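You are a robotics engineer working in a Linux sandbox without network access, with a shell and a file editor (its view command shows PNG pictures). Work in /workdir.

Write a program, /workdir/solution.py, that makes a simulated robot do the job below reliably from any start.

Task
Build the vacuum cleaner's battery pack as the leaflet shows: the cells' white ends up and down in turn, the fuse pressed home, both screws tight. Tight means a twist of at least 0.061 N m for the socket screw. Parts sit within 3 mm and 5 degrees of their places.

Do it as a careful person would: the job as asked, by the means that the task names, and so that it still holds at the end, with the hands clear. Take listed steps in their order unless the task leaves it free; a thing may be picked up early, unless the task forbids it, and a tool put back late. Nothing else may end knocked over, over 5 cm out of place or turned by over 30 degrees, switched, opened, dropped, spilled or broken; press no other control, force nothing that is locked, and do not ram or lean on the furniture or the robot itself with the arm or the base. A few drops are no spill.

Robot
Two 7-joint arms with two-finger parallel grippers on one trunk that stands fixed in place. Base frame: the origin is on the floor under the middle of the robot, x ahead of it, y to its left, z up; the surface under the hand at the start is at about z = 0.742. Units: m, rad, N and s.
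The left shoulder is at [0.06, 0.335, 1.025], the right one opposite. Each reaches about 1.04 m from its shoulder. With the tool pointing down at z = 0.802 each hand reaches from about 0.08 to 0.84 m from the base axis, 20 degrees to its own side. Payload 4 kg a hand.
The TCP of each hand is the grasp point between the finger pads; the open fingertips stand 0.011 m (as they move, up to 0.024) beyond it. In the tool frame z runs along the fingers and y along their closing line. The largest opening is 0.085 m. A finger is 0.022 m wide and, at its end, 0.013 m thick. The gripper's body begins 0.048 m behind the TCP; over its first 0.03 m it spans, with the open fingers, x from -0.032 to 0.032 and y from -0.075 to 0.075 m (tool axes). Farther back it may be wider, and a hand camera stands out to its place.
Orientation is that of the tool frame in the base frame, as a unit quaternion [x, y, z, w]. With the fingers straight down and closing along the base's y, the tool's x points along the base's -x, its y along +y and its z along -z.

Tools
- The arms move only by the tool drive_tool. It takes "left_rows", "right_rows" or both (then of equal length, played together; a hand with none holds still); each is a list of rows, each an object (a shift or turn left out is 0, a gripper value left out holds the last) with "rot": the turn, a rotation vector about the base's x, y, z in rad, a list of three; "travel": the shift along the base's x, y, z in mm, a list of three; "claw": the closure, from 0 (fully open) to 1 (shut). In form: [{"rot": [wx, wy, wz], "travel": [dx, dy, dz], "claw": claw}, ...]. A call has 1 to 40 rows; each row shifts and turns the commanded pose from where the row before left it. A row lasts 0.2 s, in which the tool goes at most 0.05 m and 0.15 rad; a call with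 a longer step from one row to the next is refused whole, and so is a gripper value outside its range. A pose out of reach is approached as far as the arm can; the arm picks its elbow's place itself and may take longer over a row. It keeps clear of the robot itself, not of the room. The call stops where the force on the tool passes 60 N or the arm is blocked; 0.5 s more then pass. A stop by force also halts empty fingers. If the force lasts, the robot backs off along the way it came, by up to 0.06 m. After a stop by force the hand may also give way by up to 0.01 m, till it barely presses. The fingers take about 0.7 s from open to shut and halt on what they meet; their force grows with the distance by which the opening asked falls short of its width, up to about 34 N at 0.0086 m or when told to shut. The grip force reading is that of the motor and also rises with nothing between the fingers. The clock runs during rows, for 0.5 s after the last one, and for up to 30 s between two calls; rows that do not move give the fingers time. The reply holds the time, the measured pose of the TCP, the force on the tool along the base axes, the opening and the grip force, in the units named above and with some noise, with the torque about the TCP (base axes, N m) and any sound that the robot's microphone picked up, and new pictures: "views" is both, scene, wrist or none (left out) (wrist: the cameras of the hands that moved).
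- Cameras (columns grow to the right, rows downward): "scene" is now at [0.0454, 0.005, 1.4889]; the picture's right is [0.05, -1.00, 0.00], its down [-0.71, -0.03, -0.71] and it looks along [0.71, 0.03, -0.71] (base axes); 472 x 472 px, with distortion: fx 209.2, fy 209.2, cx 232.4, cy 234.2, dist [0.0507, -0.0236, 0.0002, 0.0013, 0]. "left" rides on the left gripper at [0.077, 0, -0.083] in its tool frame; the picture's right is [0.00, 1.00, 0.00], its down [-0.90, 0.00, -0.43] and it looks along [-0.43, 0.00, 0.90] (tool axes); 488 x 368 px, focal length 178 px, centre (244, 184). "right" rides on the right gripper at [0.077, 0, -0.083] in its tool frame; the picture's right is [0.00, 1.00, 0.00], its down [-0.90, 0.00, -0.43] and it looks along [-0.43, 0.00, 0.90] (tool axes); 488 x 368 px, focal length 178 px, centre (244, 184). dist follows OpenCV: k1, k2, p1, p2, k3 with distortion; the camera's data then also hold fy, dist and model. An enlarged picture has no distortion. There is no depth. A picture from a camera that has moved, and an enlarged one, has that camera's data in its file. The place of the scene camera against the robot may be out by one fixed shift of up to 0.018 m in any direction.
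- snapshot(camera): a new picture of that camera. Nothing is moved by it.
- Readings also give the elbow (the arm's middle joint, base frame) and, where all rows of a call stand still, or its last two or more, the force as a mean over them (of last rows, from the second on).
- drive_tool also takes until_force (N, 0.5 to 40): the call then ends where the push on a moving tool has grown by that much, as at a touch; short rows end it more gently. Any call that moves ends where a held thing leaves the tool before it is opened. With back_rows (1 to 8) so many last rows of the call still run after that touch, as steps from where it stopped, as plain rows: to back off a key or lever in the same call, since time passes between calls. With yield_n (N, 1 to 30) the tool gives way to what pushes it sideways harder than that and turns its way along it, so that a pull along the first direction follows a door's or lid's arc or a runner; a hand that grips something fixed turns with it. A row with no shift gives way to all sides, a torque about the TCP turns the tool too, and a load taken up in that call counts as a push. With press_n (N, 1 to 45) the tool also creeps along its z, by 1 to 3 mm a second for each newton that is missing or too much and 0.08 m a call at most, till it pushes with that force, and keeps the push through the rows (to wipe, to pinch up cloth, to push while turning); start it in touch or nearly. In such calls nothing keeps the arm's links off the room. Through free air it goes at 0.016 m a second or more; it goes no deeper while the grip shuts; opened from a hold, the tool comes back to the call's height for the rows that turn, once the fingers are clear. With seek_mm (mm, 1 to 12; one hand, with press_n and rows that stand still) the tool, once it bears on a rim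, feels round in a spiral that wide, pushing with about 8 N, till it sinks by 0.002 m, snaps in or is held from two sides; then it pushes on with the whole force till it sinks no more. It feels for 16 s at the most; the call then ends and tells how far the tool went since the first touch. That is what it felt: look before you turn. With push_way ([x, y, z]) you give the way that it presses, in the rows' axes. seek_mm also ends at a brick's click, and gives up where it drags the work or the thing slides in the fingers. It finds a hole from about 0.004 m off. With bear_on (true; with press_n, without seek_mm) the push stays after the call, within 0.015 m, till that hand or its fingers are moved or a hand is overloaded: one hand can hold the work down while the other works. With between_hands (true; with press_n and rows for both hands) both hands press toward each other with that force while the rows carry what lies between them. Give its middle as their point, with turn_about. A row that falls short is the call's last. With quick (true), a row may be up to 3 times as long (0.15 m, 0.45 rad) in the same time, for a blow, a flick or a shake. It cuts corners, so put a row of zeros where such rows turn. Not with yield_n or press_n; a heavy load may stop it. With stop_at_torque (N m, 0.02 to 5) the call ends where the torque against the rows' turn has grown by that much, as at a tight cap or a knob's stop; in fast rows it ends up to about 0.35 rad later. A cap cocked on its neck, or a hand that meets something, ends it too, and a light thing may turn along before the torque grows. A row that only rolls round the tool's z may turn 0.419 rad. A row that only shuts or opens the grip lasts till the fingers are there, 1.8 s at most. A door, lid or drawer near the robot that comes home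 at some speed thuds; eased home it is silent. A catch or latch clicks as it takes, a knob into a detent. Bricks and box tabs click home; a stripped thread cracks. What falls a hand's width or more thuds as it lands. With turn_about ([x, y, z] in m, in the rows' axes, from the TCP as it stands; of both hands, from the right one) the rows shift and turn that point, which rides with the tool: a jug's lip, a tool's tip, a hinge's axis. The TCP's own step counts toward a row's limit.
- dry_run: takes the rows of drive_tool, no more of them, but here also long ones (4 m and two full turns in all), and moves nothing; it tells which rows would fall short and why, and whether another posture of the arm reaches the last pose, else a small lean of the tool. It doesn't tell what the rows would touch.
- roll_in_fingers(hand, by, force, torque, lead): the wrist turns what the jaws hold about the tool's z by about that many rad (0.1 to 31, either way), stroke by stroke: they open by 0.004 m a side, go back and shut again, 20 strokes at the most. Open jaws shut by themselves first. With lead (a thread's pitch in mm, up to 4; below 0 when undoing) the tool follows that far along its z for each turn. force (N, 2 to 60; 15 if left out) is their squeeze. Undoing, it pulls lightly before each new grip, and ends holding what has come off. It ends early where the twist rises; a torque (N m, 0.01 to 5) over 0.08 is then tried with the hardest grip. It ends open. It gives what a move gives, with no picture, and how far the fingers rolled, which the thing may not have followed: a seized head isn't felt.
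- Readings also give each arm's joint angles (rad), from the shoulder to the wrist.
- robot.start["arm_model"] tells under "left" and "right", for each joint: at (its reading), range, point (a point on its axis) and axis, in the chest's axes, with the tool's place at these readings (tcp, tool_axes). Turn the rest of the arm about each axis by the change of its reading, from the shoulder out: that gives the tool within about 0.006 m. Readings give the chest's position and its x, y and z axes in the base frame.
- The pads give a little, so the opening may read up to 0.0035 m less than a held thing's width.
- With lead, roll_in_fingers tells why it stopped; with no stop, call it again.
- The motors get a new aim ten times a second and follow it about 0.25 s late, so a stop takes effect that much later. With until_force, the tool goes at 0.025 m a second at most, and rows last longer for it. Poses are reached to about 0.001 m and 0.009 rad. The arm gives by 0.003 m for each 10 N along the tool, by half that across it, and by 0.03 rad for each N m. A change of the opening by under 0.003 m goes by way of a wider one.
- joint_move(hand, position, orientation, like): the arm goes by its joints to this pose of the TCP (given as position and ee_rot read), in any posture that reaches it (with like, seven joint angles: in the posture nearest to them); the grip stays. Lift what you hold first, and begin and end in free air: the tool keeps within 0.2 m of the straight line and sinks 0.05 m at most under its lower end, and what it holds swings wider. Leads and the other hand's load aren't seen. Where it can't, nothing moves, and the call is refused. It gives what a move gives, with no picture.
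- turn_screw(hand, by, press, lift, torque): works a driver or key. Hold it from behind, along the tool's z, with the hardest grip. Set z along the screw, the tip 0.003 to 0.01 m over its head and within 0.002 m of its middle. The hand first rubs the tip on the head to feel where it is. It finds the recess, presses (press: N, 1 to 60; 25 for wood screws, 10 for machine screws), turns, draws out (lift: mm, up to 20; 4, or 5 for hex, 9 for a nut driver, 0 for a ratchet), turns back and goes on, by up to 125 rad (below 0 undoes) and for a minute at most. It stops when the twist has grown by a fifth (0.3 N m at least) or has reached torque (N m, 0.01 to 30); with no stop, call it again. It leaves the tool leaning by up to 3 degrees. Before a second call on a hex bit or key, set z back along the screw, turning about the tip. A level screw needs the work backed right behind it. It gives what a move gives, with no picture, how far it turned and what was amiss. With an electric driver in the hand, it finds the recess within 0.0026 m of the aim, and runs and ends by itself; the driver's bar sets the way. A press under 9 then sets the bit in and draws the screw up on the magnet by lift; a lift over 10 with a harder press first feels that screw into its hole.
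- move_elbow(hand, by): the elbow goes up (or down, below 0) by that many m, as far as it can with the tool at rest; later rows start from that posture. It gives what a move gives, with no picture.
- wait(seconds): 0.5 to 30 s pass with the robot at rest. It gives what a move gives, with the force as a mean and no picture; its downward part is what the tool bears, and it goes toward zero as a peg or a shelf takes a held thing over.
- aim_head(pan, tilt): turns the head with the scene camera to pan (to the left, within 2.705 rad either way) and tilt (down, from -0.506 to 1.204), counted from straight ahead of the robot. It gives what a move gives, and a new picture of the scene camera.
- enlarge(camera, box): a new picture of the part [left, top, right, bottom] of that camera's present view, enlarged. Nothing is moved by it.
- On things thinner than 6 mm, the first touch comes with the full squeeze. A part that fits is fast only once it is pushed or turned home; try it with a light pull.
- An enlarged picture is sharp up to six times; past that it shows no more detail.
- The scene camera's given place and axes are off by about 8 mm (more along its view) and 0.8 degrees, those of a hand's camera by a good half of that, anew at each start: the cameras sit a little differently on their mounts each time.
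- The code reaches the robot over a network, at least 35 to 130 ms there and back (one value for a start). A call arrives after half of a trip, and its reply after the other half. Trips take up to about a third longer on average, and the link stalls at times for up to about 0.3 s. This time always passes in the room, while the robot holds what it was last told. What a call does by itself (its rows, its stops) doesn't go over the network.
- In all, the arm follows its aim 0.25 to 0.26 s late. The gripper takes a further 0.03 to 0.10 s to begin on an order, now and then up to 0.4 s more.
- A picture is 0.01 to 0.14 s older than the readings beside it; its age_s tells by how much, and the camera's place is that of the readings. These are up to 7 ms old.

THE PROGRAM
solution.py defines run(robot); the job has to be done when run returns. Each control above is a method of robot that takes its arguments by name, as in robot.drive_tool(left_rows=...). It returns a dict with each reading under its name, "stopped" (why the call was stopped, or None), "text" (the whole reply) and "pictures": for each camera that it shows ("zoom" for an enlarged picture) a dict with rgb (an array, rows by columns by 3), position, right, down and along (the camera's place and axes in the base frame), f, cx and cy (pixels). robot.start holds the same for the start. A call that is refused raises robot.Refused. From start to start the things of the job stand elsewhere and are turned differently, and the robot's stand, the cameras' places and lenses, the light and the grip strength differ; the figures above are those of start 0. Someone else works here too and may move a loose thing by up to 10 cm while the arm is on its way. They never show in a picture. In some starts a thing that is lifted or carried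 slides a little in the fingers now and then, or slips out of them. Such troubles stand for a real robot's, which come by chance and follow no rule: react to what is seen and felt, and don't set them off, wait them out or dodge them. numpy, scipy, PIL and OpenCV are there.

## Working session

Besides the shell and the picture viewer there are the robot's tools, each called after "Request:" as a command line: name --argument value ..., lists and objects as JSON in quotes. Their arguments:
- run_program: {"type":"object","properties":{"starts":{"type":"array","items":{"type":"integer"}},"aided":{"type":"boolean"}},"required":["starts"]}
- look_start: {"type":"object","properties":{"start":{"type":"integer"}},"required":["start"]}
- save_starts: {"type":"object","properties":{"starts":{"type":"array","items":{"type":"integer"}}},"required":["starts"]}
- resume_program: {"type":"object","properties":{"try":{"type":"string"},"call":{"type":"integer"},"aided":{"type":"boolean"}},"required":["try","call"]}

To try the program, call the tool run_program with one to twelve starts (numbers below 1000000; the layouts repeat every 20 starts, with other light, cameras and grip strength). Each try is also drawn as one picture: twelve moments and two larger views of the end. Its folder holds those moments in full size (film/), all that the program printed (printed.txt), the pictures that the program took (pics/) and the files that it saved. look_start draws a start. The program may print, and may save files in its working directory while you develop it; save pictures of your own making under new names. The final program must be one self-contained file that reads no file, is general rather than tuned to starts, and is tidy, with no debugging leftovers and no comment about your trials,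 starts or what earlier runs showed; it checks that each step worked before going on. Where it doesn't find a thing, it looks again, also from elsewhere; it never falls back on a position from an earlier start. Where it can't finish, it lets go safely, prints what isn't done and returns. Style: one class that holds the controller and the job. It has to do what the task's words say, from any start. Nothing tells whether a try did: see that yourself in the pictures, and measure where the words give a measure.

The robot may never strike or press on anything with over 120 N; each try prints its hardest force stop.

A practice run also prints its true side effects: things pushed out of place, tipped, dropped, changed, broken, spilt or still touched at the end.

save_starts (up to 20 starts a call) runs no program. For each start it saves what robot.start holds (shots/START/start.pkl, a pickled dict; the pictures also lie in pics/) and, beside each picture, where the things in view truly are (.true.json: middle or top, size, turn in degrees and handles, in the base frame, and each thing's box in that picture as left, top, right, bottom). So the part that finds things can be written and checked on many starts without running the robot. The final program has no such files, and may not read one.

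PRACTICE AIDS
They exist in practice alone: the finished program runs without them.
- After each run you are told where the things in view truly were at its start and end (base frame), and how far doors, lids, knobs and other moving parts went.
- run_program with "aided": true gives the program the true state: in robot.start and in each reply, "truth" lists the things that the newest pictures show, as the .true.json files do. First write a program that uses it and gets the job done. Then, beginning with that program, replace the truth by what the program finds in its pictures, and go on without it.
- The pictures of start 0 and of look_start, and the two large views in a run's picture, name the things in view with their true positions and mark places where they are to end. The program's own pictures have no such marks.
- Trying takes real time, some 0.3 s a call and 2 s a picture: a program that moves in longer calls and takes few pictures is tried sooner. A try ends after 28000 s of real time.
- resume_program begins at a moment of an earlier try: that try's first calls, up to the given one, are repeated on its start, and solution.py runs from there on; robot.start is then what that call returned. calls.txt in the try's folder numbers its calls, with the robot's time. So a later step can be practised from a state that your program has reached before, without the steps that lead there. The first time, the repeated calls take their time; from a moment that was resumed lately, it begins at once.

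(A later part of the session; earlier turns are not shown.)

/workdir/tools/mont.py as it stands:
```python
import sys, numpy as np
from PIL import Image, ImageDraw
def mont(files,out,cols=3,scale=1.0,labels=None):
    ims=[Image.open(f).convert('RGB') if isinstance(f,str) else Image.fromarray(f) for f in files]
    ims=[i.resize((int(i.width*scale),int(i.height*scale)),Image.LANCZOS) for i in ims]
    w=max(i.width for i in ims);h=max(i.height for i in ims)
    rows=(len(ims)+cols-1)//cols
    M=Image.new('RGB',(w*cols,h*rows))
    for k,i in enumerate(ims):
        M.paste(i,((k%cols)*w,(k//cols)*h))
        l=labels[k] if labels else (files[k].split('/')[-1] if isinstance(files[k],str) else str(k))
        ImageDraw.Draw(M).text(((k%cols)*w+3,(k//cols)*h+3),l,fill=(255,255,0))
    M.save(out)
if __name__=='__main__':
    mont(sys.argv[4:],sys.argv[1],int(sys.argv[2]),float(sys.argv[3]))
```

```bash
mkdir -p /workdir/exp && cd /workdir && cat > exp/lib.py <<'EOF'
import numpy as np, pickle, math, time, os
from scipy.spatial.transform import Rotation as Rot
np.set_printoptions(precision=1,suppress=True,linewidth=200)
PI=math.pi
def T(x=0,y=0,z=0):
    M=np.eye(4); M[:3,3]=x,y,z; return M
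def RV(v):
    M=np.eye(4); M[:3,:3]=Rot.from_rotvec(v).as_matrix(); return M
def RX(a): return RV([a,0,0])
def RY(a): return RV([0,a,0])
def RZ(a): return RV([0,0,a])
DOWN=RY(PI); inv=np.linalg.inv
TAB=742.
def tip(w): return 24-(w/2-5)**2/108
def down(x,y,z,yaw): return T(x,y,TAB+z)@RZ(yaw)@DOWN
class E:
    def __init__(s,robot):
        s.robot=robot; s.now=dict(robot.start); s.log=[]; s.n=0; s.f=open('out.txt','w')
    def say(s,*a):
        print(f'[{s.n} t={s.now["time_s"]:.0f}]',*a,file=s.f,flush=True)
    def call(s,name,tag='',**kw):
        s.n+=1
        r=getattr(s.robot,name)(**kw)
        s.now.update({k:v for k,v in r.items() if k!='pictures'})
        if r.get('pictures'): s.log.append((tag,name,dict(r)))
        if r.get('stopped'): s.say('STOP',name,r['stopped'])
        return r
    def pose(s,h):
        M=np.eye(4); M[:3,:3]=Rot.from_quat(s.now[h+'_ee_rot']).as_matrix(); M[:3,3]=np.array(s.now[h+'_position'])*1000; return M
    def rows(s,h,path,step=45,rstep=.14):
        P=s.pose(h); rows=[]
        for Q in path:
            d=Q[:3,3]-P[:3,3]; w=Rot.from_matrix(Q[:3,:3]@P[:3,:3].T).as_rotvec()
            n=max(1,math.ceil(np.linalg.norm(d)/step),math.ceil(np.linalg.norm(w)/rstep))
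            rows+=[{'travel':(d/n).tolist(),'rot':(w/n).tolist()} for _ in range(n)]; P=Q
        return rows
    def go(s,h,*path,step=45,w=None,**kw):
        rows=s.rows(h,path,step)
        if w is not None: rows[0]['claw']=min(1,max(0,1-w/85.2))
        for i in range(0,len(rows),40):
            r=s.call('drive_tool',**{h+'_rows':rows[i:i+40]},**kw)
        return r
    def both(s,L,R,step=45):
        a,b=s.rows('left',L,step),s.rows('right',R,step); n=max(len(a),len(b)); a+=[{}]*(n-len(a)); b+=[{}]*(n-len(b))
        for i in range(0,n,40): r=s.call('drive_tool',left_rows=a[i:i+40],right_rows=b[i:i+40])
        return r
    def err(s,h,Q):
        P=s.pose(h); return Q[:3,3]-P[:3,3],Rot.from_matrix(Q[:3,:3]@P[:3,:3].T).as_rotvec()
    def settle(s,h,Q,tol=.35,n=4):
        for i in range(n):
            d,w=s.err(h,Q)
            if np.linalg.norm(d)<tol and np.linalg.norm(w)<.005: break
            s.call('drive_tool',**{h+'_rows':[{'travel':(d*.8).tolist(),'rot':(w*.8).tolist()}]})
        d,w=s.err(h,Q); s.say('settle',h,i,d,w*1000)
    def claw(s,h,w):
        r=s.call('drive_tool',**{h+'_rows':[{'claw':min(1,max(0,1-w/85.2))}]}); s.say('claw',h,w,'->',s.now[h+'_width']*1000,s.now[h+'_finger_force']); return r
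    def st(s,h,tag=''):
        P=s.pose(h); s.say(tag,h,P[:3,3]-[0,0,TAB],'F',s.now[h+'_contact_force'],'M',s.now[h+'_torque'],'w',round(s.now[h+'_width']*1000,1),'q',s.now[h+'_joint angles'])
    def extra(s,r):
        keys=[k+':' for k in s.now]
        s.say('TEXT',' | '.join(l for l in r['text'].split('\n') if not any(l.startswith(k) for k in keys))[:700])
    def snap(s,cam,tag=''): return s.call('snapshot',tag,camera=cam)
    def zoom(s,cam,P,size,tag=''):
        if cam=='scene':
            p=s.robot.start['pictures']['scene'] if not hasattr(s,'scene') else s.scene; d=np.array(P)/1000-p['position']; z=d@p['along']; u=p['cx']+p['f']*(d@p['right'])/z; v=p['cy']+p['f']*(d@p['down'])/z; W=H=472; k=p['f']*size/1000/z/2; kk=k
        else:
            q=(inv(s.pose(cam))@np.r_[P,1])[:3]-[77,0,-83.3]; z=q@[-.43,0,.903]; u=244+178.5*q[1]/z; v=184+178.5*(q@[-.903,0,-.43])/z; W,H=488,368; k=178.5*size/z/2; kk=k*.754
        u=np.clip(u,k,W-k); v=np.clip(v,kk,H-kk)
        return s.call('enlarge',tag,camera=cam,box=[int(max(0,u-k)),int(max(0,v-kk)),int(min(W,u+k)),int(min(H,v+kk))])
    def save(s): pickle.dump(s.log,open('log.pkl','wb'))
def run(robot):
    e=E(robot)
    try: main(e)
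    except Exception:
        import traceback; traceback.print_exc()
    e.save()
EOF
cat > exp/e1.py <<'EOF'
def main(s):
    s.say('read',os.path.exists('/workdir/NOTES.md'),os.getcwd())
    L,R='left','right'; BX,BY=495,55
    s.both([down(393.4,296,120,0.8),down(393.4,296,120,np.radians(89))],[down(478,-152,200,0)])
    G=down(393.4,296,7.5+tip(25),np.radians(89))
    s.go(L,T(z=25)@G,w=42); s.settle(L,T(z=25)@G,tol=.6); s.go(L,G,step=10); s.settle(L,G); s.claw(L,0); s.st(L,'grip')
    s.go(L,T(z=125)@G); s.zoom(L,(s.pose(L)@[0,0,25,1])[:3],190,'lower in hand')
    P=down(BX,BY,12+7.5+tip(25),PI/2)
    s.go(L,T(z=115)@P,T(z=15)@P); s.settle(L,T(z=15)@P,tol=.6); s.go(L,P,step=8); s.settle(L,P); s.st(L,'above')
    r=s.go(L,T(z=-14)@P,step=2,until_force=6); s.st(L,'touch'); s.extra(r)
    s.claw(L,38); s.st(L,'released')
    s.go(L,T(z=120)@P); s.zoom(L,[BX,BY,TAB+10],220,'lower placed')
    for k,(cy,sgn) in enumerate([(-152,1),(-185,-1)]):
        G=down(478-sgn*10,cy,7+tip(18),0)
        s.go(R,T(z=100)@G); s.go(R,T(z=25)@G,w=28); s.settle(R,T(z=25)@G,tol=.6); s.go(R,G,step=10); s.settle(R,G); s.st(R,'at cell'); s.claw(R,0); s.st(R,'grip')
        C=inv(s.pose(R))@T(478,cy,TAB+13)@RY(sgn*PI/2)   # cell z toward the end that is taken
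        s.go(R,T(z=160)@G); s.zoom(R,(s.pose(R)@C)[:3,3],120,'cell in A')
        H=T(400,-50,TAB+170)
        A=H@RX(PI/4)@RZ(-PI/2*sgn)@DOWN
        cell=A@C; s.say('cell axis',cell[:3,2]*100)
        Bo=RX(-PI/4)@RZ(PI/2)@DOWN
        B=T(*(cell@[0,0,32.5-18+tip(18),1])[:3])@Bo
        r=s.both([T(z=30)@s.pose(L),B@T(z=-70)],[T(400,-50,TAB+190)@RZ(-PI/4*sgn)@DOWN,A]); s.extra(r); s.settle(R,A); s.st(R,'A'); s.st(L,'B')
        s.go(L,B@T(z=-25),w=34); s.settle(L,B@T(z=-25),tol=.6); r=s.go(L,B,step=10); s.extra(r); s.settle(L,B)
        s.zoom('scene',H[:3,3],400,'handover'); s.snap(L,'B view'); s.snap(R,'A view')
        s.claw(L,0); s.st(L,'both'); s.st(R,'both'); s.claw(R,36); s.st(L,'B only')
        s.go(R,A@T(z=-70)); s.zoom(L,(s.pose(L)@[0,0,38,1])[:3],110,'cell in B'); s.zoom(R,(s.pose(L)@[0,0,38,1])[:3],130,'cell in B from A')
        y=BY+52.5-21*k
        P=down(BX,y,19+65-18+tip(18),PI/2)
        s.both([T(z=110)@P],[down(478,-185,200,0)]); s.go(L,T(z=12)@P); s.settle(L,T(z=12)@P,tol=.6); s.go(L,P,step=8); s.settle(L,P); s.st(L,'above')
        r=s.go(L,T(z=-20)@P,step=2,until_force=6); s.st(L,'touch'); s.extra(r)
        s.claw(L,30); s.go(L,T(z=80)@P); s.zoom(L,[BX,BY,TAB+50],220,'cell placed')
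EOF
cat exp/lib.py exp/e1.py > solution.py
```

```text
(no output)
```

Request:
run_program --starts '[8]' --aided true

```text
start 8: the program ran to its end; ended at 129 s after 129 calls; force stops 1, the hardest at 60 N; side effects: pk cell0 on the floor; picture: runs/009_start8/film.png
truly, at the start (base frame, m): lower cell carrier middle [0.393, 0.296, 0.748], turned -91.0 degrees; pack cell middle [0.478, -0.152, 0.755], turned -90.0 degrees; pack cell middle [0.478, -0.185, 0.755], turned -90.0 degrees; pack cell middle [0.478, -0.218, 0.755], turned -90.0 degrees; pack cell middle [0.478, -0.251, 0.755], turned -90.0 degrees; pack cell middle [0.479, -0.284, 0.755], turned -90.0 degrees; pack cell middle [0.479, -0.317, 0.755], turned -90.0 degrees; upper cell carrier middle [0.402, 0.028, 0.75], turned -116.0 degrees; protection board middle [0.501, 0.288, 0.747], turned 96.0 degrees; pack hood middle [0.643, 0.309, 0.787], turned -81.0 degrees; pack fuse middle [0.676, 0.189, 0.744], turned 62.0 degrees; socket screw middle [0.392, -0.083, 0.752], turned 54.0 degrees; socket screw middle [0.432, -0.076, 0.752], turned 46.0 degrees; board rest middle [0.55, 0.295, 0.748], turned -90.0 degrees; pack base middle [0.495, 0.062, 0.79], turned -90.0 degrees; fuse block middle [0.615, 0.095, 0.747], turned -90.0 degrees
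truly, at the end (base frame, m): lower cell carrier middle [0.495, 0.055, 0.752], turned -90.0 degrees; pack cell middle [0.09, -0.439, 0.009], turned 129.0 degrees; pack cell middle [0.407, -0.179, 0.751], turned -176.0 degrees; pack cell middle [0.479, -0.22, 0.755], turned -90.0 degrees; pack cell middle [0.479, -0.251, 0.755], turned -90.0 degrees; pack cell middle [0.479, -0.284, 0.755], turned -90.0 degrees; pack cell middle [0.479, -0.317, 0.755], turned -90.0 degrees; upper cell carrier middle [0.402, 0.028, 0.75], turned -116.0 degrees; protection board middle [0.501, 0.288, 0.747], turned 96.0 degrees; pack hood middle [0.643, 0.309, 0.787], turned -81.0 degrees; pack fuse middle [0.676, 0.189, 0.744], turned 62.0 degrees; socket screw middle [0.392, -0.083, 0.752], turned 54.0 degrees; socket screw middle [0.432, -0.076, 0.752], turned 46.0 degrees; pack base middle [0.495, 0.062, 0.79], turned -90.0 degrees; new cell tray middle [0.479, -0.235, 0.747], turned -90.0 degrees; fuse block middle [0.615, 0.095, 0.747], turned -90.0 degrees
```

```bash
cd /workdir && cat runs/009_start8/out.txt | cut -c1-260; cat > tools/show.py <<'EOF'
import sys,pickle; sys.path.insert(0,'/workdir/tools')
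from mont import mont
L=pickle.load(open(sys.argv[1]+'/log.pkl','rb'))
if len(sys.argv)<3:
    print([(i,e[0]) for i,e in enumerate(L)]); sys.exit()
ids=eval('['+sys.argv[2]+']') if sys.argv[2]!='all' else range(len(L))
cols=int(sys.argv[3]) if len(sys.argv)>3 else 3; sc=float(sys.argv[4]) if len(sys.argv)>4 else 1
mont([list(L[i][2]['pictures'].values())[0]['rgb'] for i in ids],'/workdir/tmp/a.png',cols,sc,[f'{i} {L[i][0]}' for i in ids])
EOF
python tools/show.py runs/009_start8 all 4 0.8
```

```text
[0 t=0] read True /workdir/runs/009_start8
[4 t=5] settle left 2 [ 0.1 -0.2  0.1] [ 1.4 -1.4  2.3]
[9 t=10] settle left 3 [ 0.1  0.1 -0.3] [2.9 5.6 5.2]
[10 t=10] claw left 0 -> 24.8 24.4
[10 t=10] grip left [393.6 295.8  30.9] F [-0.4, 0.6, 0.7] M [0.01, 0.0, 0.03] w 24.8 q [0.059, 0.574, -0.047, 2.225, 0.066, 0.339, 1.431]
[17 t=17] settle left 3 [-0.2 -0.4  0.1] [-5.7  0.   2.8]
[22 t=21] settle left 3 [-0.3  0.   0.2] [ 0.   0.  -5.7]
[22 t=21] above left [495.3  55.   42.8] F [0.4, 0.2, -0.3] M [-0.02, 0.01, -0.02] w 24.8 q [0.524, 0.789, -0.061, 1.592, 0.061, 0.763, 0.955]
[23 t=23] STOP drive_tool stopped in row 7 (left hand): the force on the tool changed by as much as was asked; the commanded pose now lies on the row's line, as far along as the tool got
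[23 t=23] touch left [495.6  54.5  34.4] F [0.7, 0.4, 0.2] M [-0.06, 0.02, -0.01] w 24.8 q [0.52, 0.805, -0.065, 1.595, 0.066, 0.744, 0.962]
[23 t=23] TEXT 
[24 t=24] claw left 38 -> 38.1 0.0
[24 t=24] released left [495.6  54.5  34.4] F [0.1, -1.1, 0.9] M [-0.01, -0.02, -0.01] w 38.1 q [0.52, 0.805, -0.065, 1.593, 0.066, 0.744, 0.962]
[32 t=30] settle right 3 [0.1 0.1 0.8] [ 6. -2.  4.]
[37 t=34] settle right 3 [-0.1 -0.3 -1.2] [-2. -2. -0.]
[37 t=34] at cell right [ 468.1 -151.7   32.1] F [-3.1, 1.3, 14.1] M [0.31, 0.05, 0.04] w 28.8 q [-0.014, 0.826, -0.656, 1.836, 0.728, 0.738, 2.091]
[38 t=35] claw right 0 -> 17.9 25.3
[38 t=35] grip right [ 469.1 -149.8   31.9] F [-2.6, 3.9, 13.8] M [0.24, -0.04, -0.04] w 17.9 q [-0.009, 0.826, -0.654, 1.836, 0.735, 0.733, 2.087]
[40 t=37] cell axis [ -0.6 -70.3 -71.1]
[41 t=40] TEXT 
[45 t=43] settle right 3 [ 0.1 -0.4 -0.6] [-0.   3.9  1.6]
[45 t=43] A right [399.9 -49.6 170.6] F [-7.5, -13.7, 16.8] M [0.27, -0.22, 0.03] w 17.9 q [-0.543, 0.745, -1.065, 2.133, -0.335, 0.333, 1.583]
[45 t=43] B left [402.2 -11.2 164.2] F [7.6, 13.5, -18.6] M [0.34, 0.2, 0.23] w 43.7 q [-0.248, 0.67, -0.871, 2.087, -0.707, 0.286, 1.784]
[49 t=47] STOP drive_tool stopped in row 1 (right hand): the force on the tool passed its limit at 60 N (the readings are from after the stop) (hand on the other arm); the commanded pose is now the measured one
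[50 t=48] settle left 3 [-1.6 -2.6  0.4] [ 0.8 -2.7 -6.5]
[51 t=49] TEXT 
[55 t=52] settle left 3 [-1.8 -0.9 -0.8] [ 2.7  1.8 -6.8]
[59 t=58] claw left 0 -> 40.7 6.8
[59 t=58] both left [399.2 -68.9 123.9] F [2.6, 38.1, 29.2] M [-0.7, -0.57, 0.74] w 40.7 q [-0.108, 0.852, -0.902, 2.049, -0.691, 0.087, 1.792]
[59 t=58] both right [405.7 -89.1 155.3] F [-3.6, -38.5, -29.8] M [-1.07, 0.48, -0.41] w 17.9 q [-0.574, 0.703, -0.988, 2.128, -0.314, 0.403, 1.548]
[60 t=59] STOP drive_tool stopped in row 1 (left hand): the held thing left the tool; the commanded pose is now the measured one
[60 t=59] claw right 36 -> 35.6 0.1
[60 t=59] B only left [397.3 -70.2 126.1] F [-6.9, 3.8, 3.6] M [-0.13, -0.13, -0.05] w 14.1 q [-0.124, 0.862, -0.925, 2.054, -0.684, 0.077, 1.792]
[68 t=67] settle left 3 [ 0.2  0.1 -0.4] [ 1.4 -4.2  1.4]
[73 t=71] settle left 3 [ 0.3  0.6 -0.5] [ 1.4 -4.2 -5.7]
[73 t=71] above left [494.7 106.9  90.4] F [1.2, 1.4, -0.7] M [-0.02, -0.01, 0.01] w 0.1 q [0.424, 0.668, -0.072, 1.653, 0.054, 0.826, 1.049]
[74 t=74] touch left [495.2 108.3  68.8] F [-0.3, -1.3, -0.3] M [0.03, -0.01, 0.02] w 0.1 q [0.443, 0.698, -0.042, 1.679, 0.042, 0.761, 1.07]
[74 t=74] TEXT 
[75 t=75] claw left 30 -> 30.099999999999998 0.2
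[83 t=81] settle right 3 [ 0.4 -0.3 -0.2] [-6. -8. -2.]
[88 t=85] settle right 3 [-0.5 -0.1 -0.4] [-0. -6.  4.]
[88 t=85] at cell right [ 488.5 -184.9   31.3] F [-1.6, -0.6, 7.6] M [-0.03, 0.04, 0.03] w 27.7 q [-0.176, 0.901, -0.808, 1.805, 0.862, 0.838, 2.072]
[89 t=86] claw right 0 -> 17.3 25.0
[89 t=86] grip right [ 489.2 -185.9   31.9] F [0.4, -0.6, 10.4] M [-0.03, 0.09, 0.02] w 17.3 q [-0.178, 0.897, -0.806, 1.806, 0.864, 0.836, 2.073]
[91 t=88] cell axis [  0.2 -70.6 -70.9]
[92 t=92] TEXT 
[96 t=95] settle right 3 [-1.   3.9  3.7] [17.   1.6 -3.9]
[96 t=95] A right [401.  -53.9 166.3] F [-2.7, -22.3, -5.0] M [-0.2, -0.03, 0.12] w 17.3 q [-0.393, 1.834, -2.255, 2.128, 1.518, 1.522, 3.054]
[96 t=95] B left [405.7 -11.3 172.1] F [2.7, 20.9, 5.0] M [0.05, 0.08, -0.12] w 35.3 q [-0.178, 0.611, -0.735, 2.063, -0.883, 0.403, 1.96]
[97 t=96] STOP drive_tool stopped in row 2 (left hand): the held thing left the tool; the commanded pose is now the measured one
[101 t=99] settle left 3 [-2.3 -0.7  0.2] [ -5.   -1.7 -11.5]
[102 t=100] STOP drive_tool stopped in row 3 (right hand): the arm was blocked (hand on the other arm); the commanded pose is now the measured one
[102 t=100] TEXT 
[106 t=104] settle left 3 [-1.3 -1.  -0.6] [ 1.4 -1.1 -2.6]
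[110 t=110] claw left 0 -> 41.6 24.6
[110 t=110] both left [400.2 -70.8 122. ] F [4.1, 12.9, 9.5] M [-0.08, 0.03, 0.05] w 41.6 q [-0.087, 0.841, -0.866, 2.046, -0.935, 0.108, 2.033]
[110 t=110] both right [ 400.2 -108.3  122.4] F [-3.4, -11.7, -10.0] M [-0.28, -0.02, 0.06] w 17.3 q [-0.405, 1.834, -2.241, 2.131, 1.497, 1.723, 3.053]
[111 t=111] claw right 36 -> 37.8 0.0
[111 t=111] B only left [398.9 -71.5 122.1] F [1.4, 10.0, 10.8] M [-0.18, -0.01, -0.02] w 43.9 q [-0.075, 0.833, -0.848, 2.039, -0.932, 0.129, 2.028]
[120 t=120] settle left 3 [-0.3 -0.4  1. ] [ 0.  -0.   5.7]
[125 t=124] settle left 3 [-1.1  0.3  0.6] [ 0.  -0.   5.7]
[125 t=124] above left [496.1  86.2  89.3] F [-0.1, -0.3, -0.3] M [0.02, -0.04, 0.0] w 0.0 q [0.559, 0.682, 0.082, 1.621, -0.07, 0.841, 1.127]
[126 t=126] touch left [494.2  86.4  70.5] F [0.1, 0.4, -0.6] M [-0.03, 0.0, -0.02] w 0.0 q [0.559, 0.71, 0.08, 1.642, -0.073, 0.792, 1.121]
[126 t=126] TEXT 
[127 t=128] claw left 30 -> 30.099999999999998 0.0
```

View /workdir/tmp/a.png

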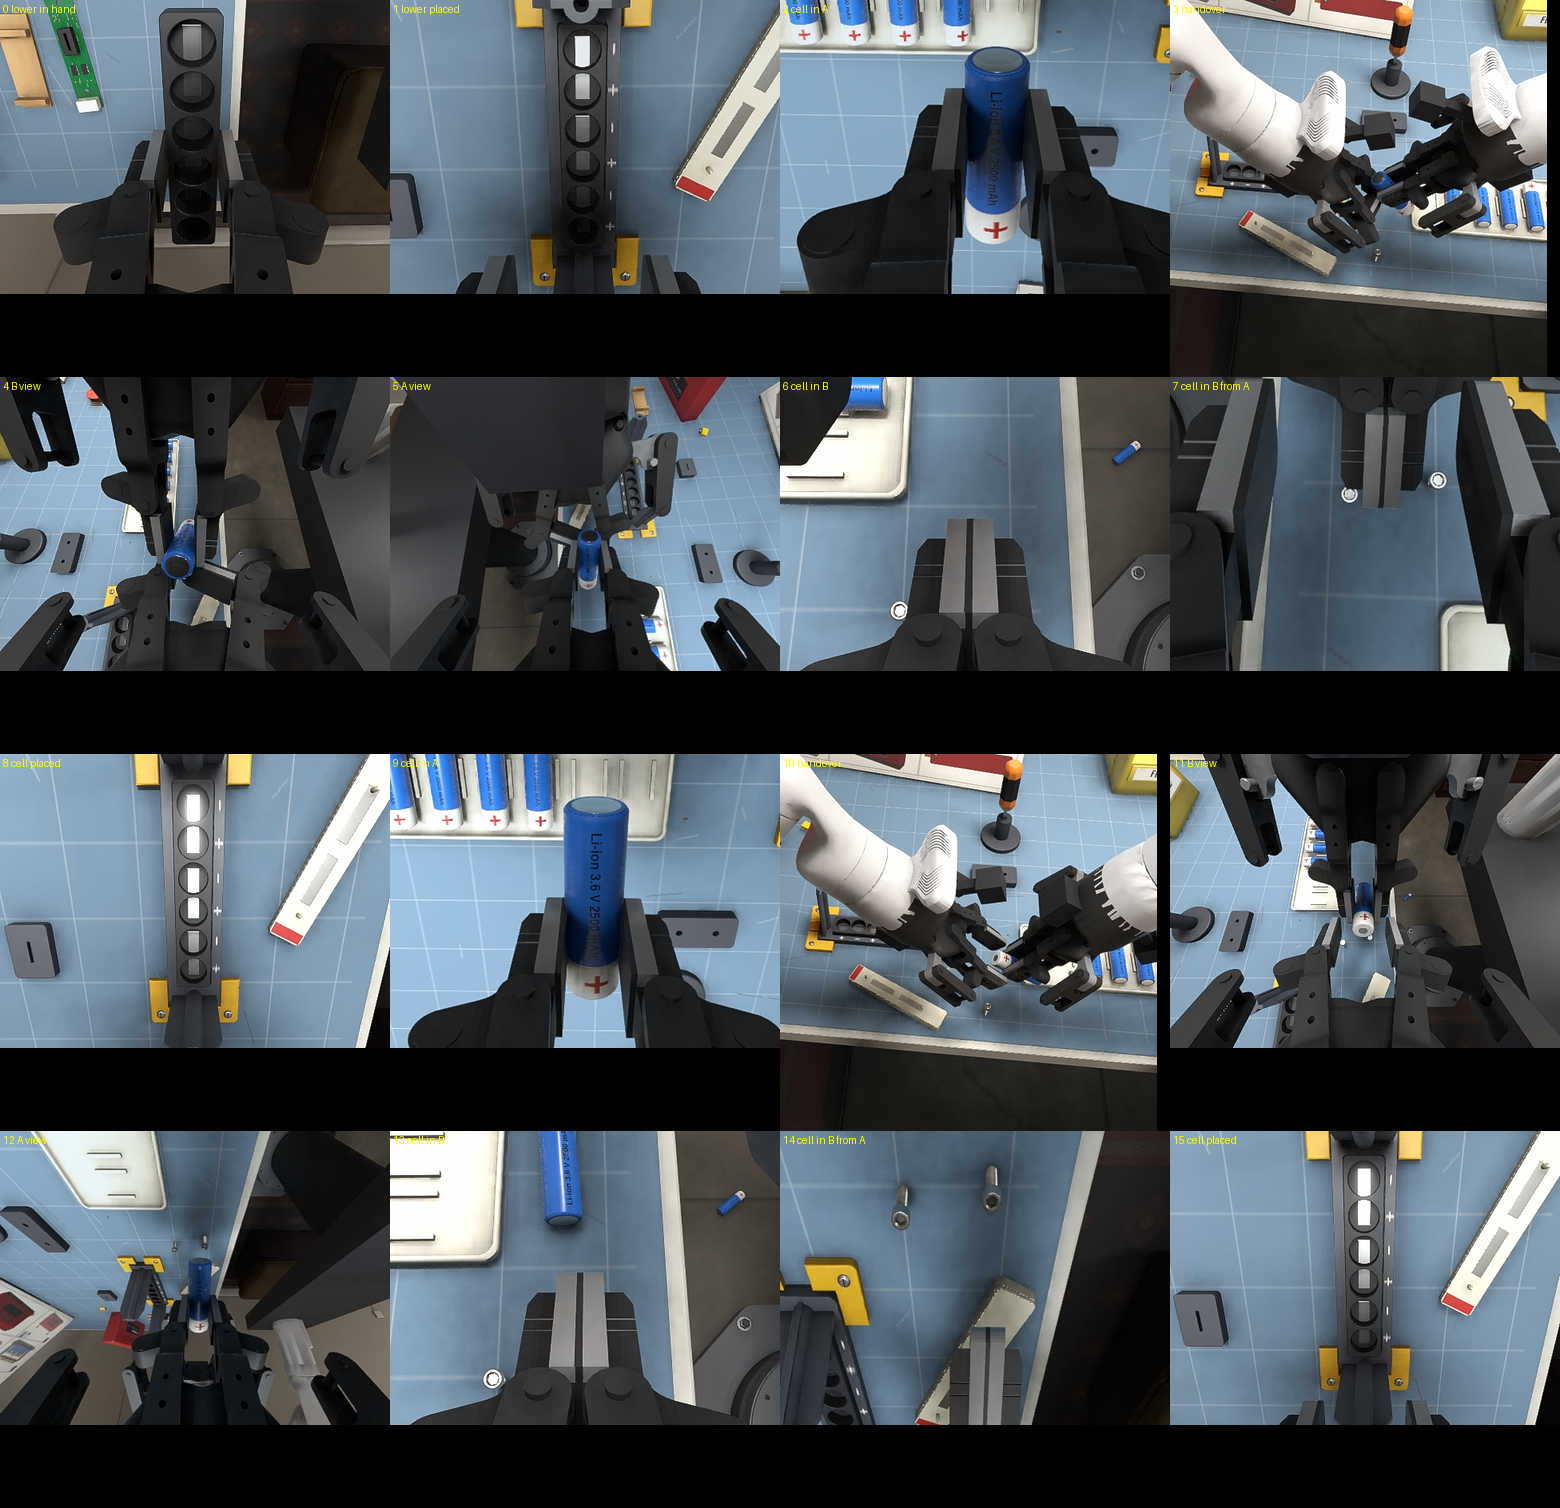

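```bash
cd /workdir && sed -n 20,30p runs/009_start8/calls.txt | cut -c1-200; cat > exp/e2.py <<'EOF'
def main(s):
    L,R='left','right'; BX,BY=495,55
    s.go(L,down(BX,BY,200,PI/2))
    s.go(L,down(BX,BY,200,PI),down(BX,BY,200,1.5*PI))
    for k,(cy,sgn,psi) in enumerate([(-152,1,-PI),(-185,-1,-PI),(-218,1,-PI)]):
        G=down(478-sgn*10,cy,9.5+tip(18),psi)
        if k==0: s.go(R,down(478,-152,200,-PI/2))
        s.go(R,T(z=130)@G); s.go(R,T(z=25)@G,w=28); s.settle(R,T(z=25)@G,tol=.6); s.go(R,G,step=10); s.settle(R,G); s.st(R,'at cell'); s.claw(R,0); s.st(R,'grip')
        C=inv(s.pose(R))@T(478,cy,TAB+13)@RY(sgn*PI/2)   # cell z toward the end that is taken
        s.go(R,T(z=160)@G); s.zoom(R,(s.pose(R)@C)[:3,3],120,'cell in A')
        if k==0:
            s.zoom(R,[478,-152,TAB+8],110,'ribs')
        H=T(480,-100,TAB+170)
        pa=psi-PI/2*sgn
        A=H@RX(PI/4)@RZ(pa)@DOWN
        cell=A@C; s.say('cell axis',cell[:3,2]*100); assert cell[2,2]>.5
        Bo=RX(-PI/4)@RZ(1.5*PI)@DOWN
        B=T(*(cell@[0,0,32.5-18+tip(18),1])[:3])@Bo
        r=s.both([T(z=30)@s.pose(L),B@T(z=-70)],[A]); s.extra(r); s.settle(R,A); s.st(R,'A'); s.st(L,'B')
        s.go(L,B@T(z=-25),w=34); s.settle(L,B@T(z=-25),tol=.6); r=s.go(L,B,step=10); s.extra(r); s.settle(L,B)
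        s.zoom('scene',H[:3,3],300,'handover'); s.snap(L,'B view'); s.snap(R,'A view')
        s.claw(L,0); s.st(L,'both'); s.st(R,'both'); s.claw(R,36); s.st(L,'B only')
        s.go(R,A@T(z=-70)); s.zoom(L,(s.pose(L)@[0,0,38,1])[:3],110,'cell in B'); s.zoom(R,(s.pose(L)@[0,0,38,1])[:3],130,'cell in B from A')
        y=BY+52.5-21*k+[0,1.2,-2][k]
        P=down(BX,y,19+65-18+tip(18),1.5*PI)
        s.both([T(z=110)@P],[down(478,-185,200,-PI)]); s.go(L,T(z=12)@P); s.settle(L,T(z=12)@P,tol=.6); s.go(L,P,step=8); s.settle(L,P); s.st(L,'above')
        r=s.go(L,T(z=-20)@P,step=2,until_force=6); s.st(L,'touch'); s.extra(r)
        if k:
            r=s.call('drive_tool',left_rows=[{}],press_n=8,seek_mm=4); s.st(L,'seek'); s.say(r['text'][:400])
        s.claw(L,30); s.go(L,T(z=80)@P); s.zoom(L,[BX,BY,TAB+50],220,'cell placed')
EOF
cat exp/lib.py exp/e2.py > solution.py
```

```text
20 19.5 s drive_tool
21 20.2 s drive_tool
22 21.0 s drive_tool
23 23.1 s drive_tool
24 24.1 s drive_tool
25 25.4 s drive_tool
26 25.4 s enlarge
27 26.4 s drive_tool
28 27.3 s drive_tool
29 28.1 s drive_tool
30 28.8 s drive_tool
```

Request:
resume_program --try "runs/009_start8" --call 25 --aided true

```text
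start 8: the program ran to its end; ended at 48 s after 18 calls; force stops 0; side effects: pk cell0 is still touched; picture: runs/010_start8/film.png
truly, at the start (base frame, m): lower cell carrier middle [0.393, 0.296, 0.748], turned -91.0 degrees; pack cell middle [0.478, -0.152, 0.755], turned -90.0 degrees; pack cell middle [0.478, -0.185, 0.755], turned -90.0 degrees; pack cell middle [0.478, -0.218, 0.755], turned -90.0 degrees; pack cell middle [0.478, -0.251, 0.755], turned -90.0 degrees; pack cell middle [0.479, -0.284, 0.755], turned -90.0 degrees; pack cell middle [0.479, -0.317, 0.755], turned -90.0 degrees; upper cell carrier middle [0.402, 0.028, 0.75], turned -116.0 degrees; protection board middle [0.501, 0.288, 0.747], turned 96.0 degrees; pack hood middle [0.643, 0.309, 0.787], turned -81.0 degrees; pack fuse middle [0.676, 0.189, 0.744], turned 62.0 degrees; socket screw middle [0.392, -0.083, 0.752], turned 54.0 degrees; socket screw middle [0.432, -0.076, 0.752], turned 46.0 degrees; board rest middle [0.55, 0.295, 0.748], turned -90.0 degrees; pack base middle [0.495, 0.062, 0.79], turned -90.0 degrees; fuse block middle [0.615, 0.095, 0.747], turned -90.0 degrees
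truly, at the end (base frame, m): lower cell carrier middle [0.495, 0.055, 0.752], turned -90.0 degrees; pack cell middle [0.481, -0.153, 0.915], turned -90.0 degrees; pack cell middle [0.478, -0.187, 0.755], turned -90.0 degrees; pack cell middle [0.478, -0.218, 0.755], turned -90.0 degrees; pack cell middle [0.479, -0.251, 0.755], turned -90.0 degrees; pack cell middle [0.479, -0.284, 0.755], turned -90.0 degrees; pack cell middle [0.479, -0.317, 0.755], turned -90.0 degrees; upper cell carrier middle [0.402, 0.028, 0.75], turned -116.0 degrees; protection board middle [0.501, 0.288, 0.747], turned 96.0 degrees; pack hood middle [0.643, 0.309, 0.787], turned -81.0 degrees; pack fuse middle [0.676, 0.189, 0.744], turned 62.0 degrees; socket screw middle [0.392, -0.083, 0.752], turned 54.0 degrees; socket screw middle [0.432, -0.076, 0.752], turned 46.0 degrees; pack base middle [0.495, 0.061, 0.79], turned -90.0 degrees; new cell tray middle [0.478, -0.234, 0.747], turned -90.0 degrees; hex screwdriver middle [0.682, -0.105, 0.823], turned -77.0 degrees
Traceback (most recent call last):
  File "solution.py", line 73, in run
    try: main(e)
         ~~~~^^^
  File "solution.py", line 92, in main
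    cell=A@C; s.say('cell axis',cell[:3,2]*100); assert cell[2,2]>.5
                                                        ^^^^^^^^^^^^
AssertionError
```

```bash
cd /workdir && sed -i 's|pa=psi-PI/2\*sgn|pa=psi+PI/2*sgn|' exp/e2.py && cat exp/lib.py exp/e2.py > solution.py
```

```text
(no output)
```

Request:
resume_program --try "runs/009_start8" --call 25 --aided true

```text
start 8: the program ran to its end; ended at 62 s after 32 calls; force stops 0; side effects: pk cell0 is still touched; picture: runs/011_start8/film.png
truly, at the start (base frame, m): lower cell carrier middle [0.393, 0.296, 0.748], turned -91.0 degrees; pack cell middle [0.478, -0.152, 0.755], turned -90.0 degrees; pack cell middle [0.478, -0.185, 0.755], turned -90.0 degrees; pack cell middle [0.478, -0.218, 0.755], turned -90.0 degrees; pack cell middle [0.478, -0.251, 0.755], turned -90.0 degrees; pack cell middle [0.479, -0.284, 0.755], turned -90.0 degrees; pack cell middle [0.479, -0.317, 0.755], turned -90.0 degrees; upper cell carrier middle [0.402, 0.028, 0.75], turned -116.0 degrees; protection board middle [0.501, 0.288, 0.747], turned 96.0 degrees; pack hood middle [0.643, 0.309, 0.787], turned -81.0 degrees; pack fuse middle [0.676, 0.189, 0.744], turned 62.0 degrees; socket screw middle [0.392, -0.083, 0.752], turned 54.0 degrees; socket screw middle [0.432, -0.076, 0.752], turned 46.0 degrees; board rest middle [0.55, 0.295, 0.748], turned -90.0 degrees; pack base middle [0.495, 0.062, 0.79], turned -90.0 degrees; fuse block middle [0.615, 0.095, 0.747], turned -90.0 degrees
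truly, at the end (base frame, m): lower cell carrier middle [0.495, 0.055, 0.752], turned -90.0 degrees; pack cell middle [0.481, -0.077, 0.906], turned 2.0 degrees; pack cell middle [0.479, -0.183, 0.755], turned -90.0 degrees; pack cell middle [0.479, -0.218, 0.755], turned -90.0 degrees; pack cell middle [0.479, -0.251, 0.755], turned -90.0 degrees; pack cell middle [0.479, -0.284, 0.755], turned -90.0 degrees; pack cell middle [0.479, -0.317, 0.755], turned -90.0 degrees; upper cell carrier middle [0.402, 0.028, 0.75], turned -116.0 degrees; protection board middle [0.501, 0.288, 0.747], turned 96.0 degrees; pack hood middle [0.643, 0.309, 0.787], turned -81.0 degrees; pack fuse middle [0.676, 0.189, 0.744], turned 62.0 degrees; socket screw middle [0.392, -0.083, 0.752], turned 54.0 degrees; pack base middle [0.495, 0.061, 0.79], turned -90.0 degrees; screw block middle [0.605, -0.095, 0.748], turned -90.0 degrees; hex screwdriver middle [0.682, -0.105, 0.823], turned -77.0 degrees; new cell tray middle [0.479, -0.234, 0.747], turned -90.0 degrees
Traceback (most recent call last):
  File "solution.py", line 73, in run
    try: main(e)
         ~~~~^^^
  File "solution.py", line 97, in main
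    s.zoom('scene',H[:3,3],300,'handover'); s.snap(L,'B view'); s.snap(R,'A view')
    ~~~~~~^^^^^^^^^^^^^^^^^^^^^^^^^^^^^^^^
  File "solution.py", line 65, in zoom
    p=s.robot.start['pictures']['scene'] if not hasattr(s,'scene') else s.scene; d=np.array(P)/1000-p['position']; z=d@p['along']; u=p['cx']+p['f']*(d@p['right'])/z; v=p['cy']+p['f']*(d@p['down'])/z; W=H=472; k=p['f']*size/1000/z/2; kk=k
      ~~~~~~~~~~~~~~~~~~~~~~~~~^^^^^^^^^
KeyError: 'scene'
```

```bash
cd /workdir; d=$(ls -d runs/* | tail -1); cat $d/out.txt | cut -c1-420; python tools/show.py $d 0,1,2,3,4,5,6,7,9,10,11,12,13,14,21 5 0.62
```

```text
[9 t=41] settle right 3 [-0.3 -0.1 -0.3] [-0.  4.  0.]
[13 t=44] settle right 3 [-0.1  0.2 -0. ] [-4. -2.  2.]
[13 t=44] at cell right [ 468.1 -152.2   33.4] F [-0.4, 2.9, 2.9] M [0.09, 0.03, 0.01] w 27.6 q [0.375, 0.702, -0.044, 1.854, 0.042, 0.588, -0.447]
[14 t=45] claw right 0 -> 18.1 25.2
[14 t=45] grip right [ 467.5 -153.7   33.3] F [0.0, 1.4, 3.8] M [-0.01, -0.03, -0.02] w 18.1 q [0.384, 0.702, -0.035, 1.855, 0.049, 0.588, -0.454]
[17 t=47] cell axis [-0.4 70.7 70.7]
[18 t=50] TEXT 
[22 t=53] settle right 3 [-0.5 -0.5 -0.5] [ 3.1 -0.3  4.5]
[22 t=53] A right [480.5 -99.5 170.5] F [-0.8, 0.0, -0.4] M [0.0, 0.02, 0.01] w 18.1 q [-0.611, 0.843, -1.026, 1.888, -0.14, 0.571, 1.515]
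[22 t=53] B left [478.5  -1.1 239.9] F [-0.6, -0.4, 0.8] M [0.01, -0.02, -0.01] w 37.9 q [0.531, 0.482, 0.382, 1.798, -1.141, 1.087, -1.087]
[27 t=57] settle left 3 [ 0.4 -0.5 -0.3] [ 2.7 -1.9 -8.4]
[28 t=58] TEXT 
[32 t=62] settle left 3 [-0.2 -0.4  0.2] [-1.8 -4.7  3.5]Traceback (most recent call last):
  File "/workdir/tools/show.py", line 8, in <module>
    mont([list(L[i][2]['pictures'].values())[0]['rgb'] for i in ids],'/workdir/tmp/a.png',cols,sc,[f'{i} {L[i][0]}' for i in ids])
               ~^^^
IndexError: list index out of range
```

```bash
cd /workdir && python tools/show.py runs/011_start8 0,1 2 1.3; cat > tools/mock.py <<'EOF'
"""Kinematic stand-in for the robot: catches Python errors before a real try."""
import sys,pickle,numpy as np,os,copy
from scipy.spatial.transform import Rotation as Rot
class Mock:
    class Refused(Exception): pass
    def __init__(s,n):
        s.start=pickle.load(open(f'/workdir/shots/{n}/start.pkl','rb')); s.s={k:v for k,v in s.start.items() if k not in('pictures','arm_model')}
    def drive_tool(s,**kw):
        for h in('left','right'):
            rows=kw.get(h+'_rows')
            if rows is None: continue
            assert 1<=len(rows)<=40
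            for r in rows:
                assert np.linalg.norm(r.get('travel',[0]*3))<=50.01 and np.linalg.norm(r.get('rot',[0]*3))<=.42
                s.s[h+'_position']=list(np.array(s.s[h+'_position'])+np.array(r.get('travel',[0]*3))/1000)
                s.s[h+'_ee_rot']=list((Rot.from_rotvec(r.get('rot',[0]*3))*Rot.from_quat(s.s[h+'_ee_rot'])).as_quat())
                if 'claw' in r: s.s[h+'_width']=.0852*(1-r['claw'])
        return dict(s.s,pictures={})
    def __getattr__(s,name):
        if name in('snapshot','enlarge'): return lambda **k: dict(stopped=None,text='',pictures={'zoom':s.start['pictures'][k['camera']]})
        return lambda **k: dict(s.s,pictures={})
if __name__=='__main__':
    os.chdir('/workdir/tmp'); g={}; exec(compile(open('/workdir/solution.py').read(),'solution.py','exec'),g); g['run'](Mock(int(sys.argv[1]))); print('mock ok')
EOF
sed -i "s|p=s.robot.start\['pictures'\]\['scene'\] if not hasattr(s,'scene') else s.scene|p=pickle.load(open('/workdir/shots/8/start.pkl','rb'))['pictures']['scene']|" exp/lib.py
sed -i 's|w=28)|w=22)|; s|9.5+tip(18)|10+tip(18)|' exp/e2.py; cat exp/lib.py exp/e2.py > solution.py; python tools/mock.py 8
```

```text
mock ok
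```

View /workdir/tmp/a.png

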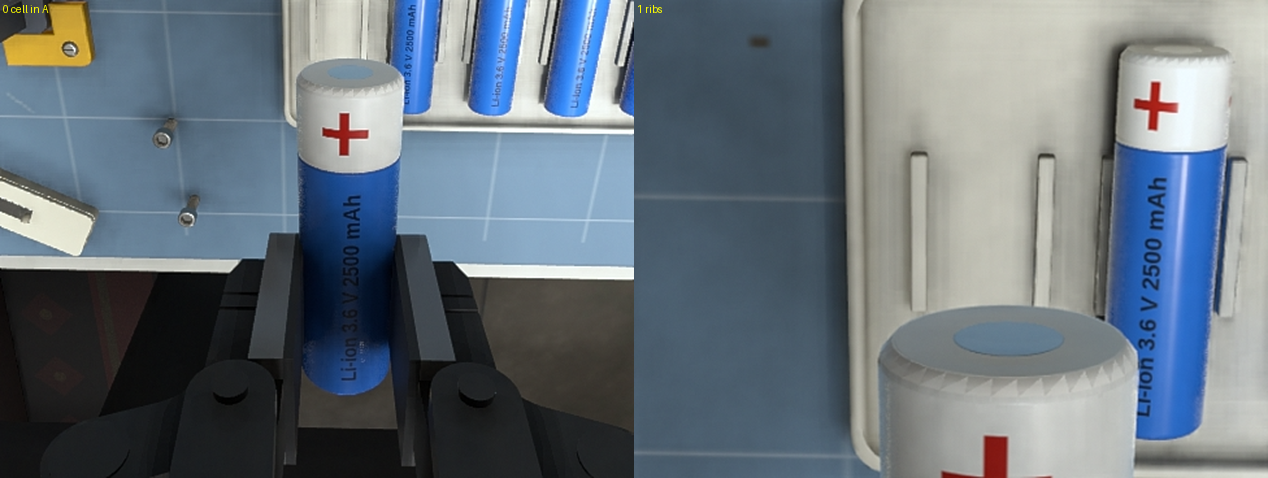

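```bash
cd /workdir && cat >> exp/lib.py <<'EOF'
def truth(s,h,name,default):
    r=s.snap(h,'look '+name); t=r.get('truth',[]); t=t['things'] if isinstance(t,dict) else t
    c=[np.r_[np.array(x['centre'][:2])*1000,x['yaw']] for x in t if x['name']==name]
    c=min(c,key=lambda c:np.hypot(*(c[:2]-default[:2]))) if c else np.array(default,float)
    s.say('truth',name,c); return c[0],c[1],np.radians(c[2])
EOF
cat > exp/e2.py <<'EOF'
def main(s):
    L,R='left','right'; BX,BY=495,55
    s.go(L,down(BX,BY,200,PI/2))
    s.go(L,down(BX,BY,200,PI),down(BX,BY,200,1.5*PI))
    for k,(cy,sgn,psi,pk) in enumerate([(-152,1,-PI,0),(-185,1,-PI,2),(-218,1,-PI,4),(-251,-1,-PI,1),(-284,-1,-PI,3),(-317,-1,-PI,5)]):
        if k==0: s.go(R,down(478,-152,200,-PI/2))
        s.go(R,down(478,cy,160,psi)); cx,cy,_=truth(s,R,'pack cell',[478,cy,0])
        G=down(cx-sgn*10,cy,10+tip(18),psi)
        s.go(R,T(z=20)@G,w=22); s.settle(R,T(z=20)@G,tol=.5); s.go(R,G,step=10); s.st(R,'at cell'); s.claw(R,0); s.st(R,'grip')
        C=inv(s.pose(R))@T(cx,cy,TAB+13)@RY(sgn*PI/2); C[1,3]=0   # cell z toward the end that is taken
        s.go(R,T(z=160)@G)
        H=T(480,-100,TAB+170)
        pa=psi+PI/2*sgn
        A=H@RX(PI/4)@RZ(pa)@DOWN
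        Bo=RX(-PI/4)@RZ(1.5*PI)@DOWN
        B=T(*(A@C@[0,0,32.5-18+tip(18),1])[:3])@Bo
        r=s.both([T(z=30)@s.pose(L),B@T(z=-70)],[A]); s.settle(R,A,tol=1.5); s.st(R,'A'); s.st(L,'B')
        B=T(*(s.pose(R)@C@[0,0,32.5-18+tip(18),1])[:3])@Bo
        s.go(L,B@T(z=-25),w=34); r=s.go(L,B,step=10); s.settle(L,B,tol=.5)
        if k in(0,3): s.zoom('scene',H[:3,3],300,'handover'); s.snap(L,'B view'); s.snap(R,'A view')
        s.claw(L,0); s.st(L,'both'); s.claw(R,36); s.st(L,'B only')
        s.go(R,A@T(z=-70)); s.zoom(L,(s.pose(L)@[0,0,38,1])[:3],110,'cell in B')
        if k in(0,3): s.zoom(R,(s.pose(L)@[0,0,38,1])[:3],130,'cell in B from A')
        y=BY+52.5-21*pk+[0,1.2,-2,0,0,0][k]
        P=down(BX,y,19+65-18+tip(18),1.5*PI)
        s.both([T(z=110)@P],[down(478,-200,200,-PI)]); s.go(L,T(z=12)@P); s.settle(L,T(z=12)@P,tol=.6); s.go(L,P,step=8); s.settle(L,P); s.st(L,'above')
        r=s.go(L,T(z=-20)@P,step=2,until_force=6); s.st(L,'touch')
        if s.pose(L)[2,3]>P[2,3]-5:
            r=s.call('drive_tool',left_rows=[{}],press_n=8,seek_mm=4); s.st(L,'seek'); s.say(r['text'][:400])
        s.claw(L,30); s.go(L,T(z=90)@P); s.zoom(L,[BX,BY,TAB+50],220,'cell placed')
    s.say('UPPER')
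    s.go(L,down(402,28,200,1.5*PI-.4)); x,y,a=truth(s,L,'upper cell carrier',[402,28,-116])
    G=down(x,y,3+tip(25),a)
    s.go(L,T(z=25)@G,w=40); s.settle(L,T(z=25)@G,tol=.6); s.go(L,G,step=10); s.settle(L,G); s.claw(L,0); s.st(L,'grip')
    s.go(L,T(z=140)@G); s.zoom(L,(s.pose(L)@[0,0,25,1])[:3],190,'upper in hand')
    P=down(BX,BY,76+3+tip(25),1.5*PI)
    s.go(L,T(z=65)@P,T(z=15)@P); s.settle(L,T(z=15)@P,tol=.6); s.go(L,P,step=8); s.settle(L,P); s.st(L,'above')
    r=s.go(L,T(z=-18)@P,step=2,until_force=6); s.st(L,'touch')
    r=s.call('drive_tool',left_rows=[{}],press_n=8,seek_mm=3); s.st(L,'seek'); s.say(r['text'][:400])
    s.claw(L,38); s.go(L,T(z=90)@P); s.zoom(L,[BX,BY,TAB+70],220,'upper placed')
    s.say('BOARD')
    s.go(L,down(501,288,180,PI),down(501,288,180,PI/2)); x,y,a=truth(s,L,'protection board',[501,288,96])
    G=down(x-14.7*np.cos(a),y-14.7*np.sin(a),2.6+tip(12),a)
    s.go(L,T(z=25)@G,w=24); s.settle(L,T(z=25)@G,tol=.6); s.go(L,G,step=10); s.settle(L,G); s.claw(L,0); s.st(L,'grip')
    s.go(L,T(z=140)@G); s.zoom(L,(s.pose(L)@[0,0,25,1])[:3],190,'board in hand')
    P=down(BX,BY+14.7,86+2.6+tip(12),1.5*PI)
    s.go(L,down(BX,BY+100,170,PI),T(z=55)@P,T(z=15)@P); s.settle(L,T(z=15)@P,tol=.6); s.go(L,P,step=8); s.settle(L,P); s.st(L,'above')
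    r=s.go(L,T(z=-18)@P,step=2,until_force=4); s.st(L,'touch')
    s.claw(L,26); s.go(L,T(z=90)@P); s.zoom(L,[BX,BY,TAB+70],220,'board placed')
EOF
cat exp/lib.py exp/e2.py > solution.py; python tools/mock.py 8
```

```text
mock ok
```

Request:
resume_program --try "runs/009_start8" --call 25 --aided true

```text
start 8: the program ran to its end; ended at 342 s after 299 calls; force stops 0; side effects: none; picture: runs/012_start8/film.png
truly, at the start (base frame, m): lower cell carrier middle [0.393, 0.296, 0.748], turned -91.0 degrees; pack cell middle [0.478, -0.152, 0.755], turned -90.0 degrees; pack cell middle [0.478, -0.185, 0.755], turned -90.0 degrees; pack cell middle [0.478, -0.218, 0.755], turned -90.0 degrees; pack cell middle [0.478, -0.251, 0.755], turned -90.0 degrees; pack cell middle [0.479, -0.284, 0.755], turned -90.0 degrees; pack cell middle [0.479, -0.317, 0.755], turned -90.0 degrees; upper cell carrier middle [0.402, 0.028, 0.75], turned -116.0 degrees; protection board middle [0.501, 0.288, 0.747], turned 96.0 degrees; pack hood middle [0.643, 0.309, 0.787], turned -81.0 degrees; pack fuse middle [0.676, 0.189, 0.744], turned 62.0 degrees; socket screw middle [0.392, -0.083, 0.752], turned 54.0 degrees; socket screw middle [0.432, -0.076, 0.752], turned 46.0 degrees; board rest middle [0.55, 0.295, 0.748], turned -90.0 degrees; pack base middle [0.495, 0.062, 0.79], turned -90.0 degrees; fuse block middle [0.615, 0.095, 0.747], turned -90.0 degrees
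truly, at the end (base frame, m): lower cell carrier middle [0.496, 0.054, 0.752], turned -90.0 degrees; pack cell middle [0.496, 0.107, 0.781], turned -1.0 degrees; pack cell middle [0.496, 0.065, 0.781], turned -1.0 degrees; pack cell middle [0.496, 0.023, 0.781], turned 0.0 degrees; pack cell middle [0.496, 0.086, 0.781], turned -180.0 degrees; pack cell middle [0.497, 0.044, 0.781], turned 180.0 degrees; pack cell middle [0.496, 0.002, 0.781], turned 180.0 degrees; upper cell carrier middle [0.496, 0.054, 0.815], turned -89.0 degrees; protection board middle [0.409, 0.062, 0.747], turned -77.0 degrees; pack hood middle [0.643, 0.309, 0.787], turned -81.0 degrees; pack fuse middle [0.676, 0.189, 0.744], turned 62.0 degrees; socket screw middle [0.392, -0.083, 0.752], turned 54.0 degrees; socket screw middle [0.432, -0.076, 0.752], turned 46.0 degrees; pack base middle [0.496, 0.061, 0.79], turned -90.0 degrees; new cell tray middle [0.478, -0.234, 0.747], turned -90.0 degrees; fuse block middle [0.615, 0.095, 0.747], turned -90.0 degrees
```

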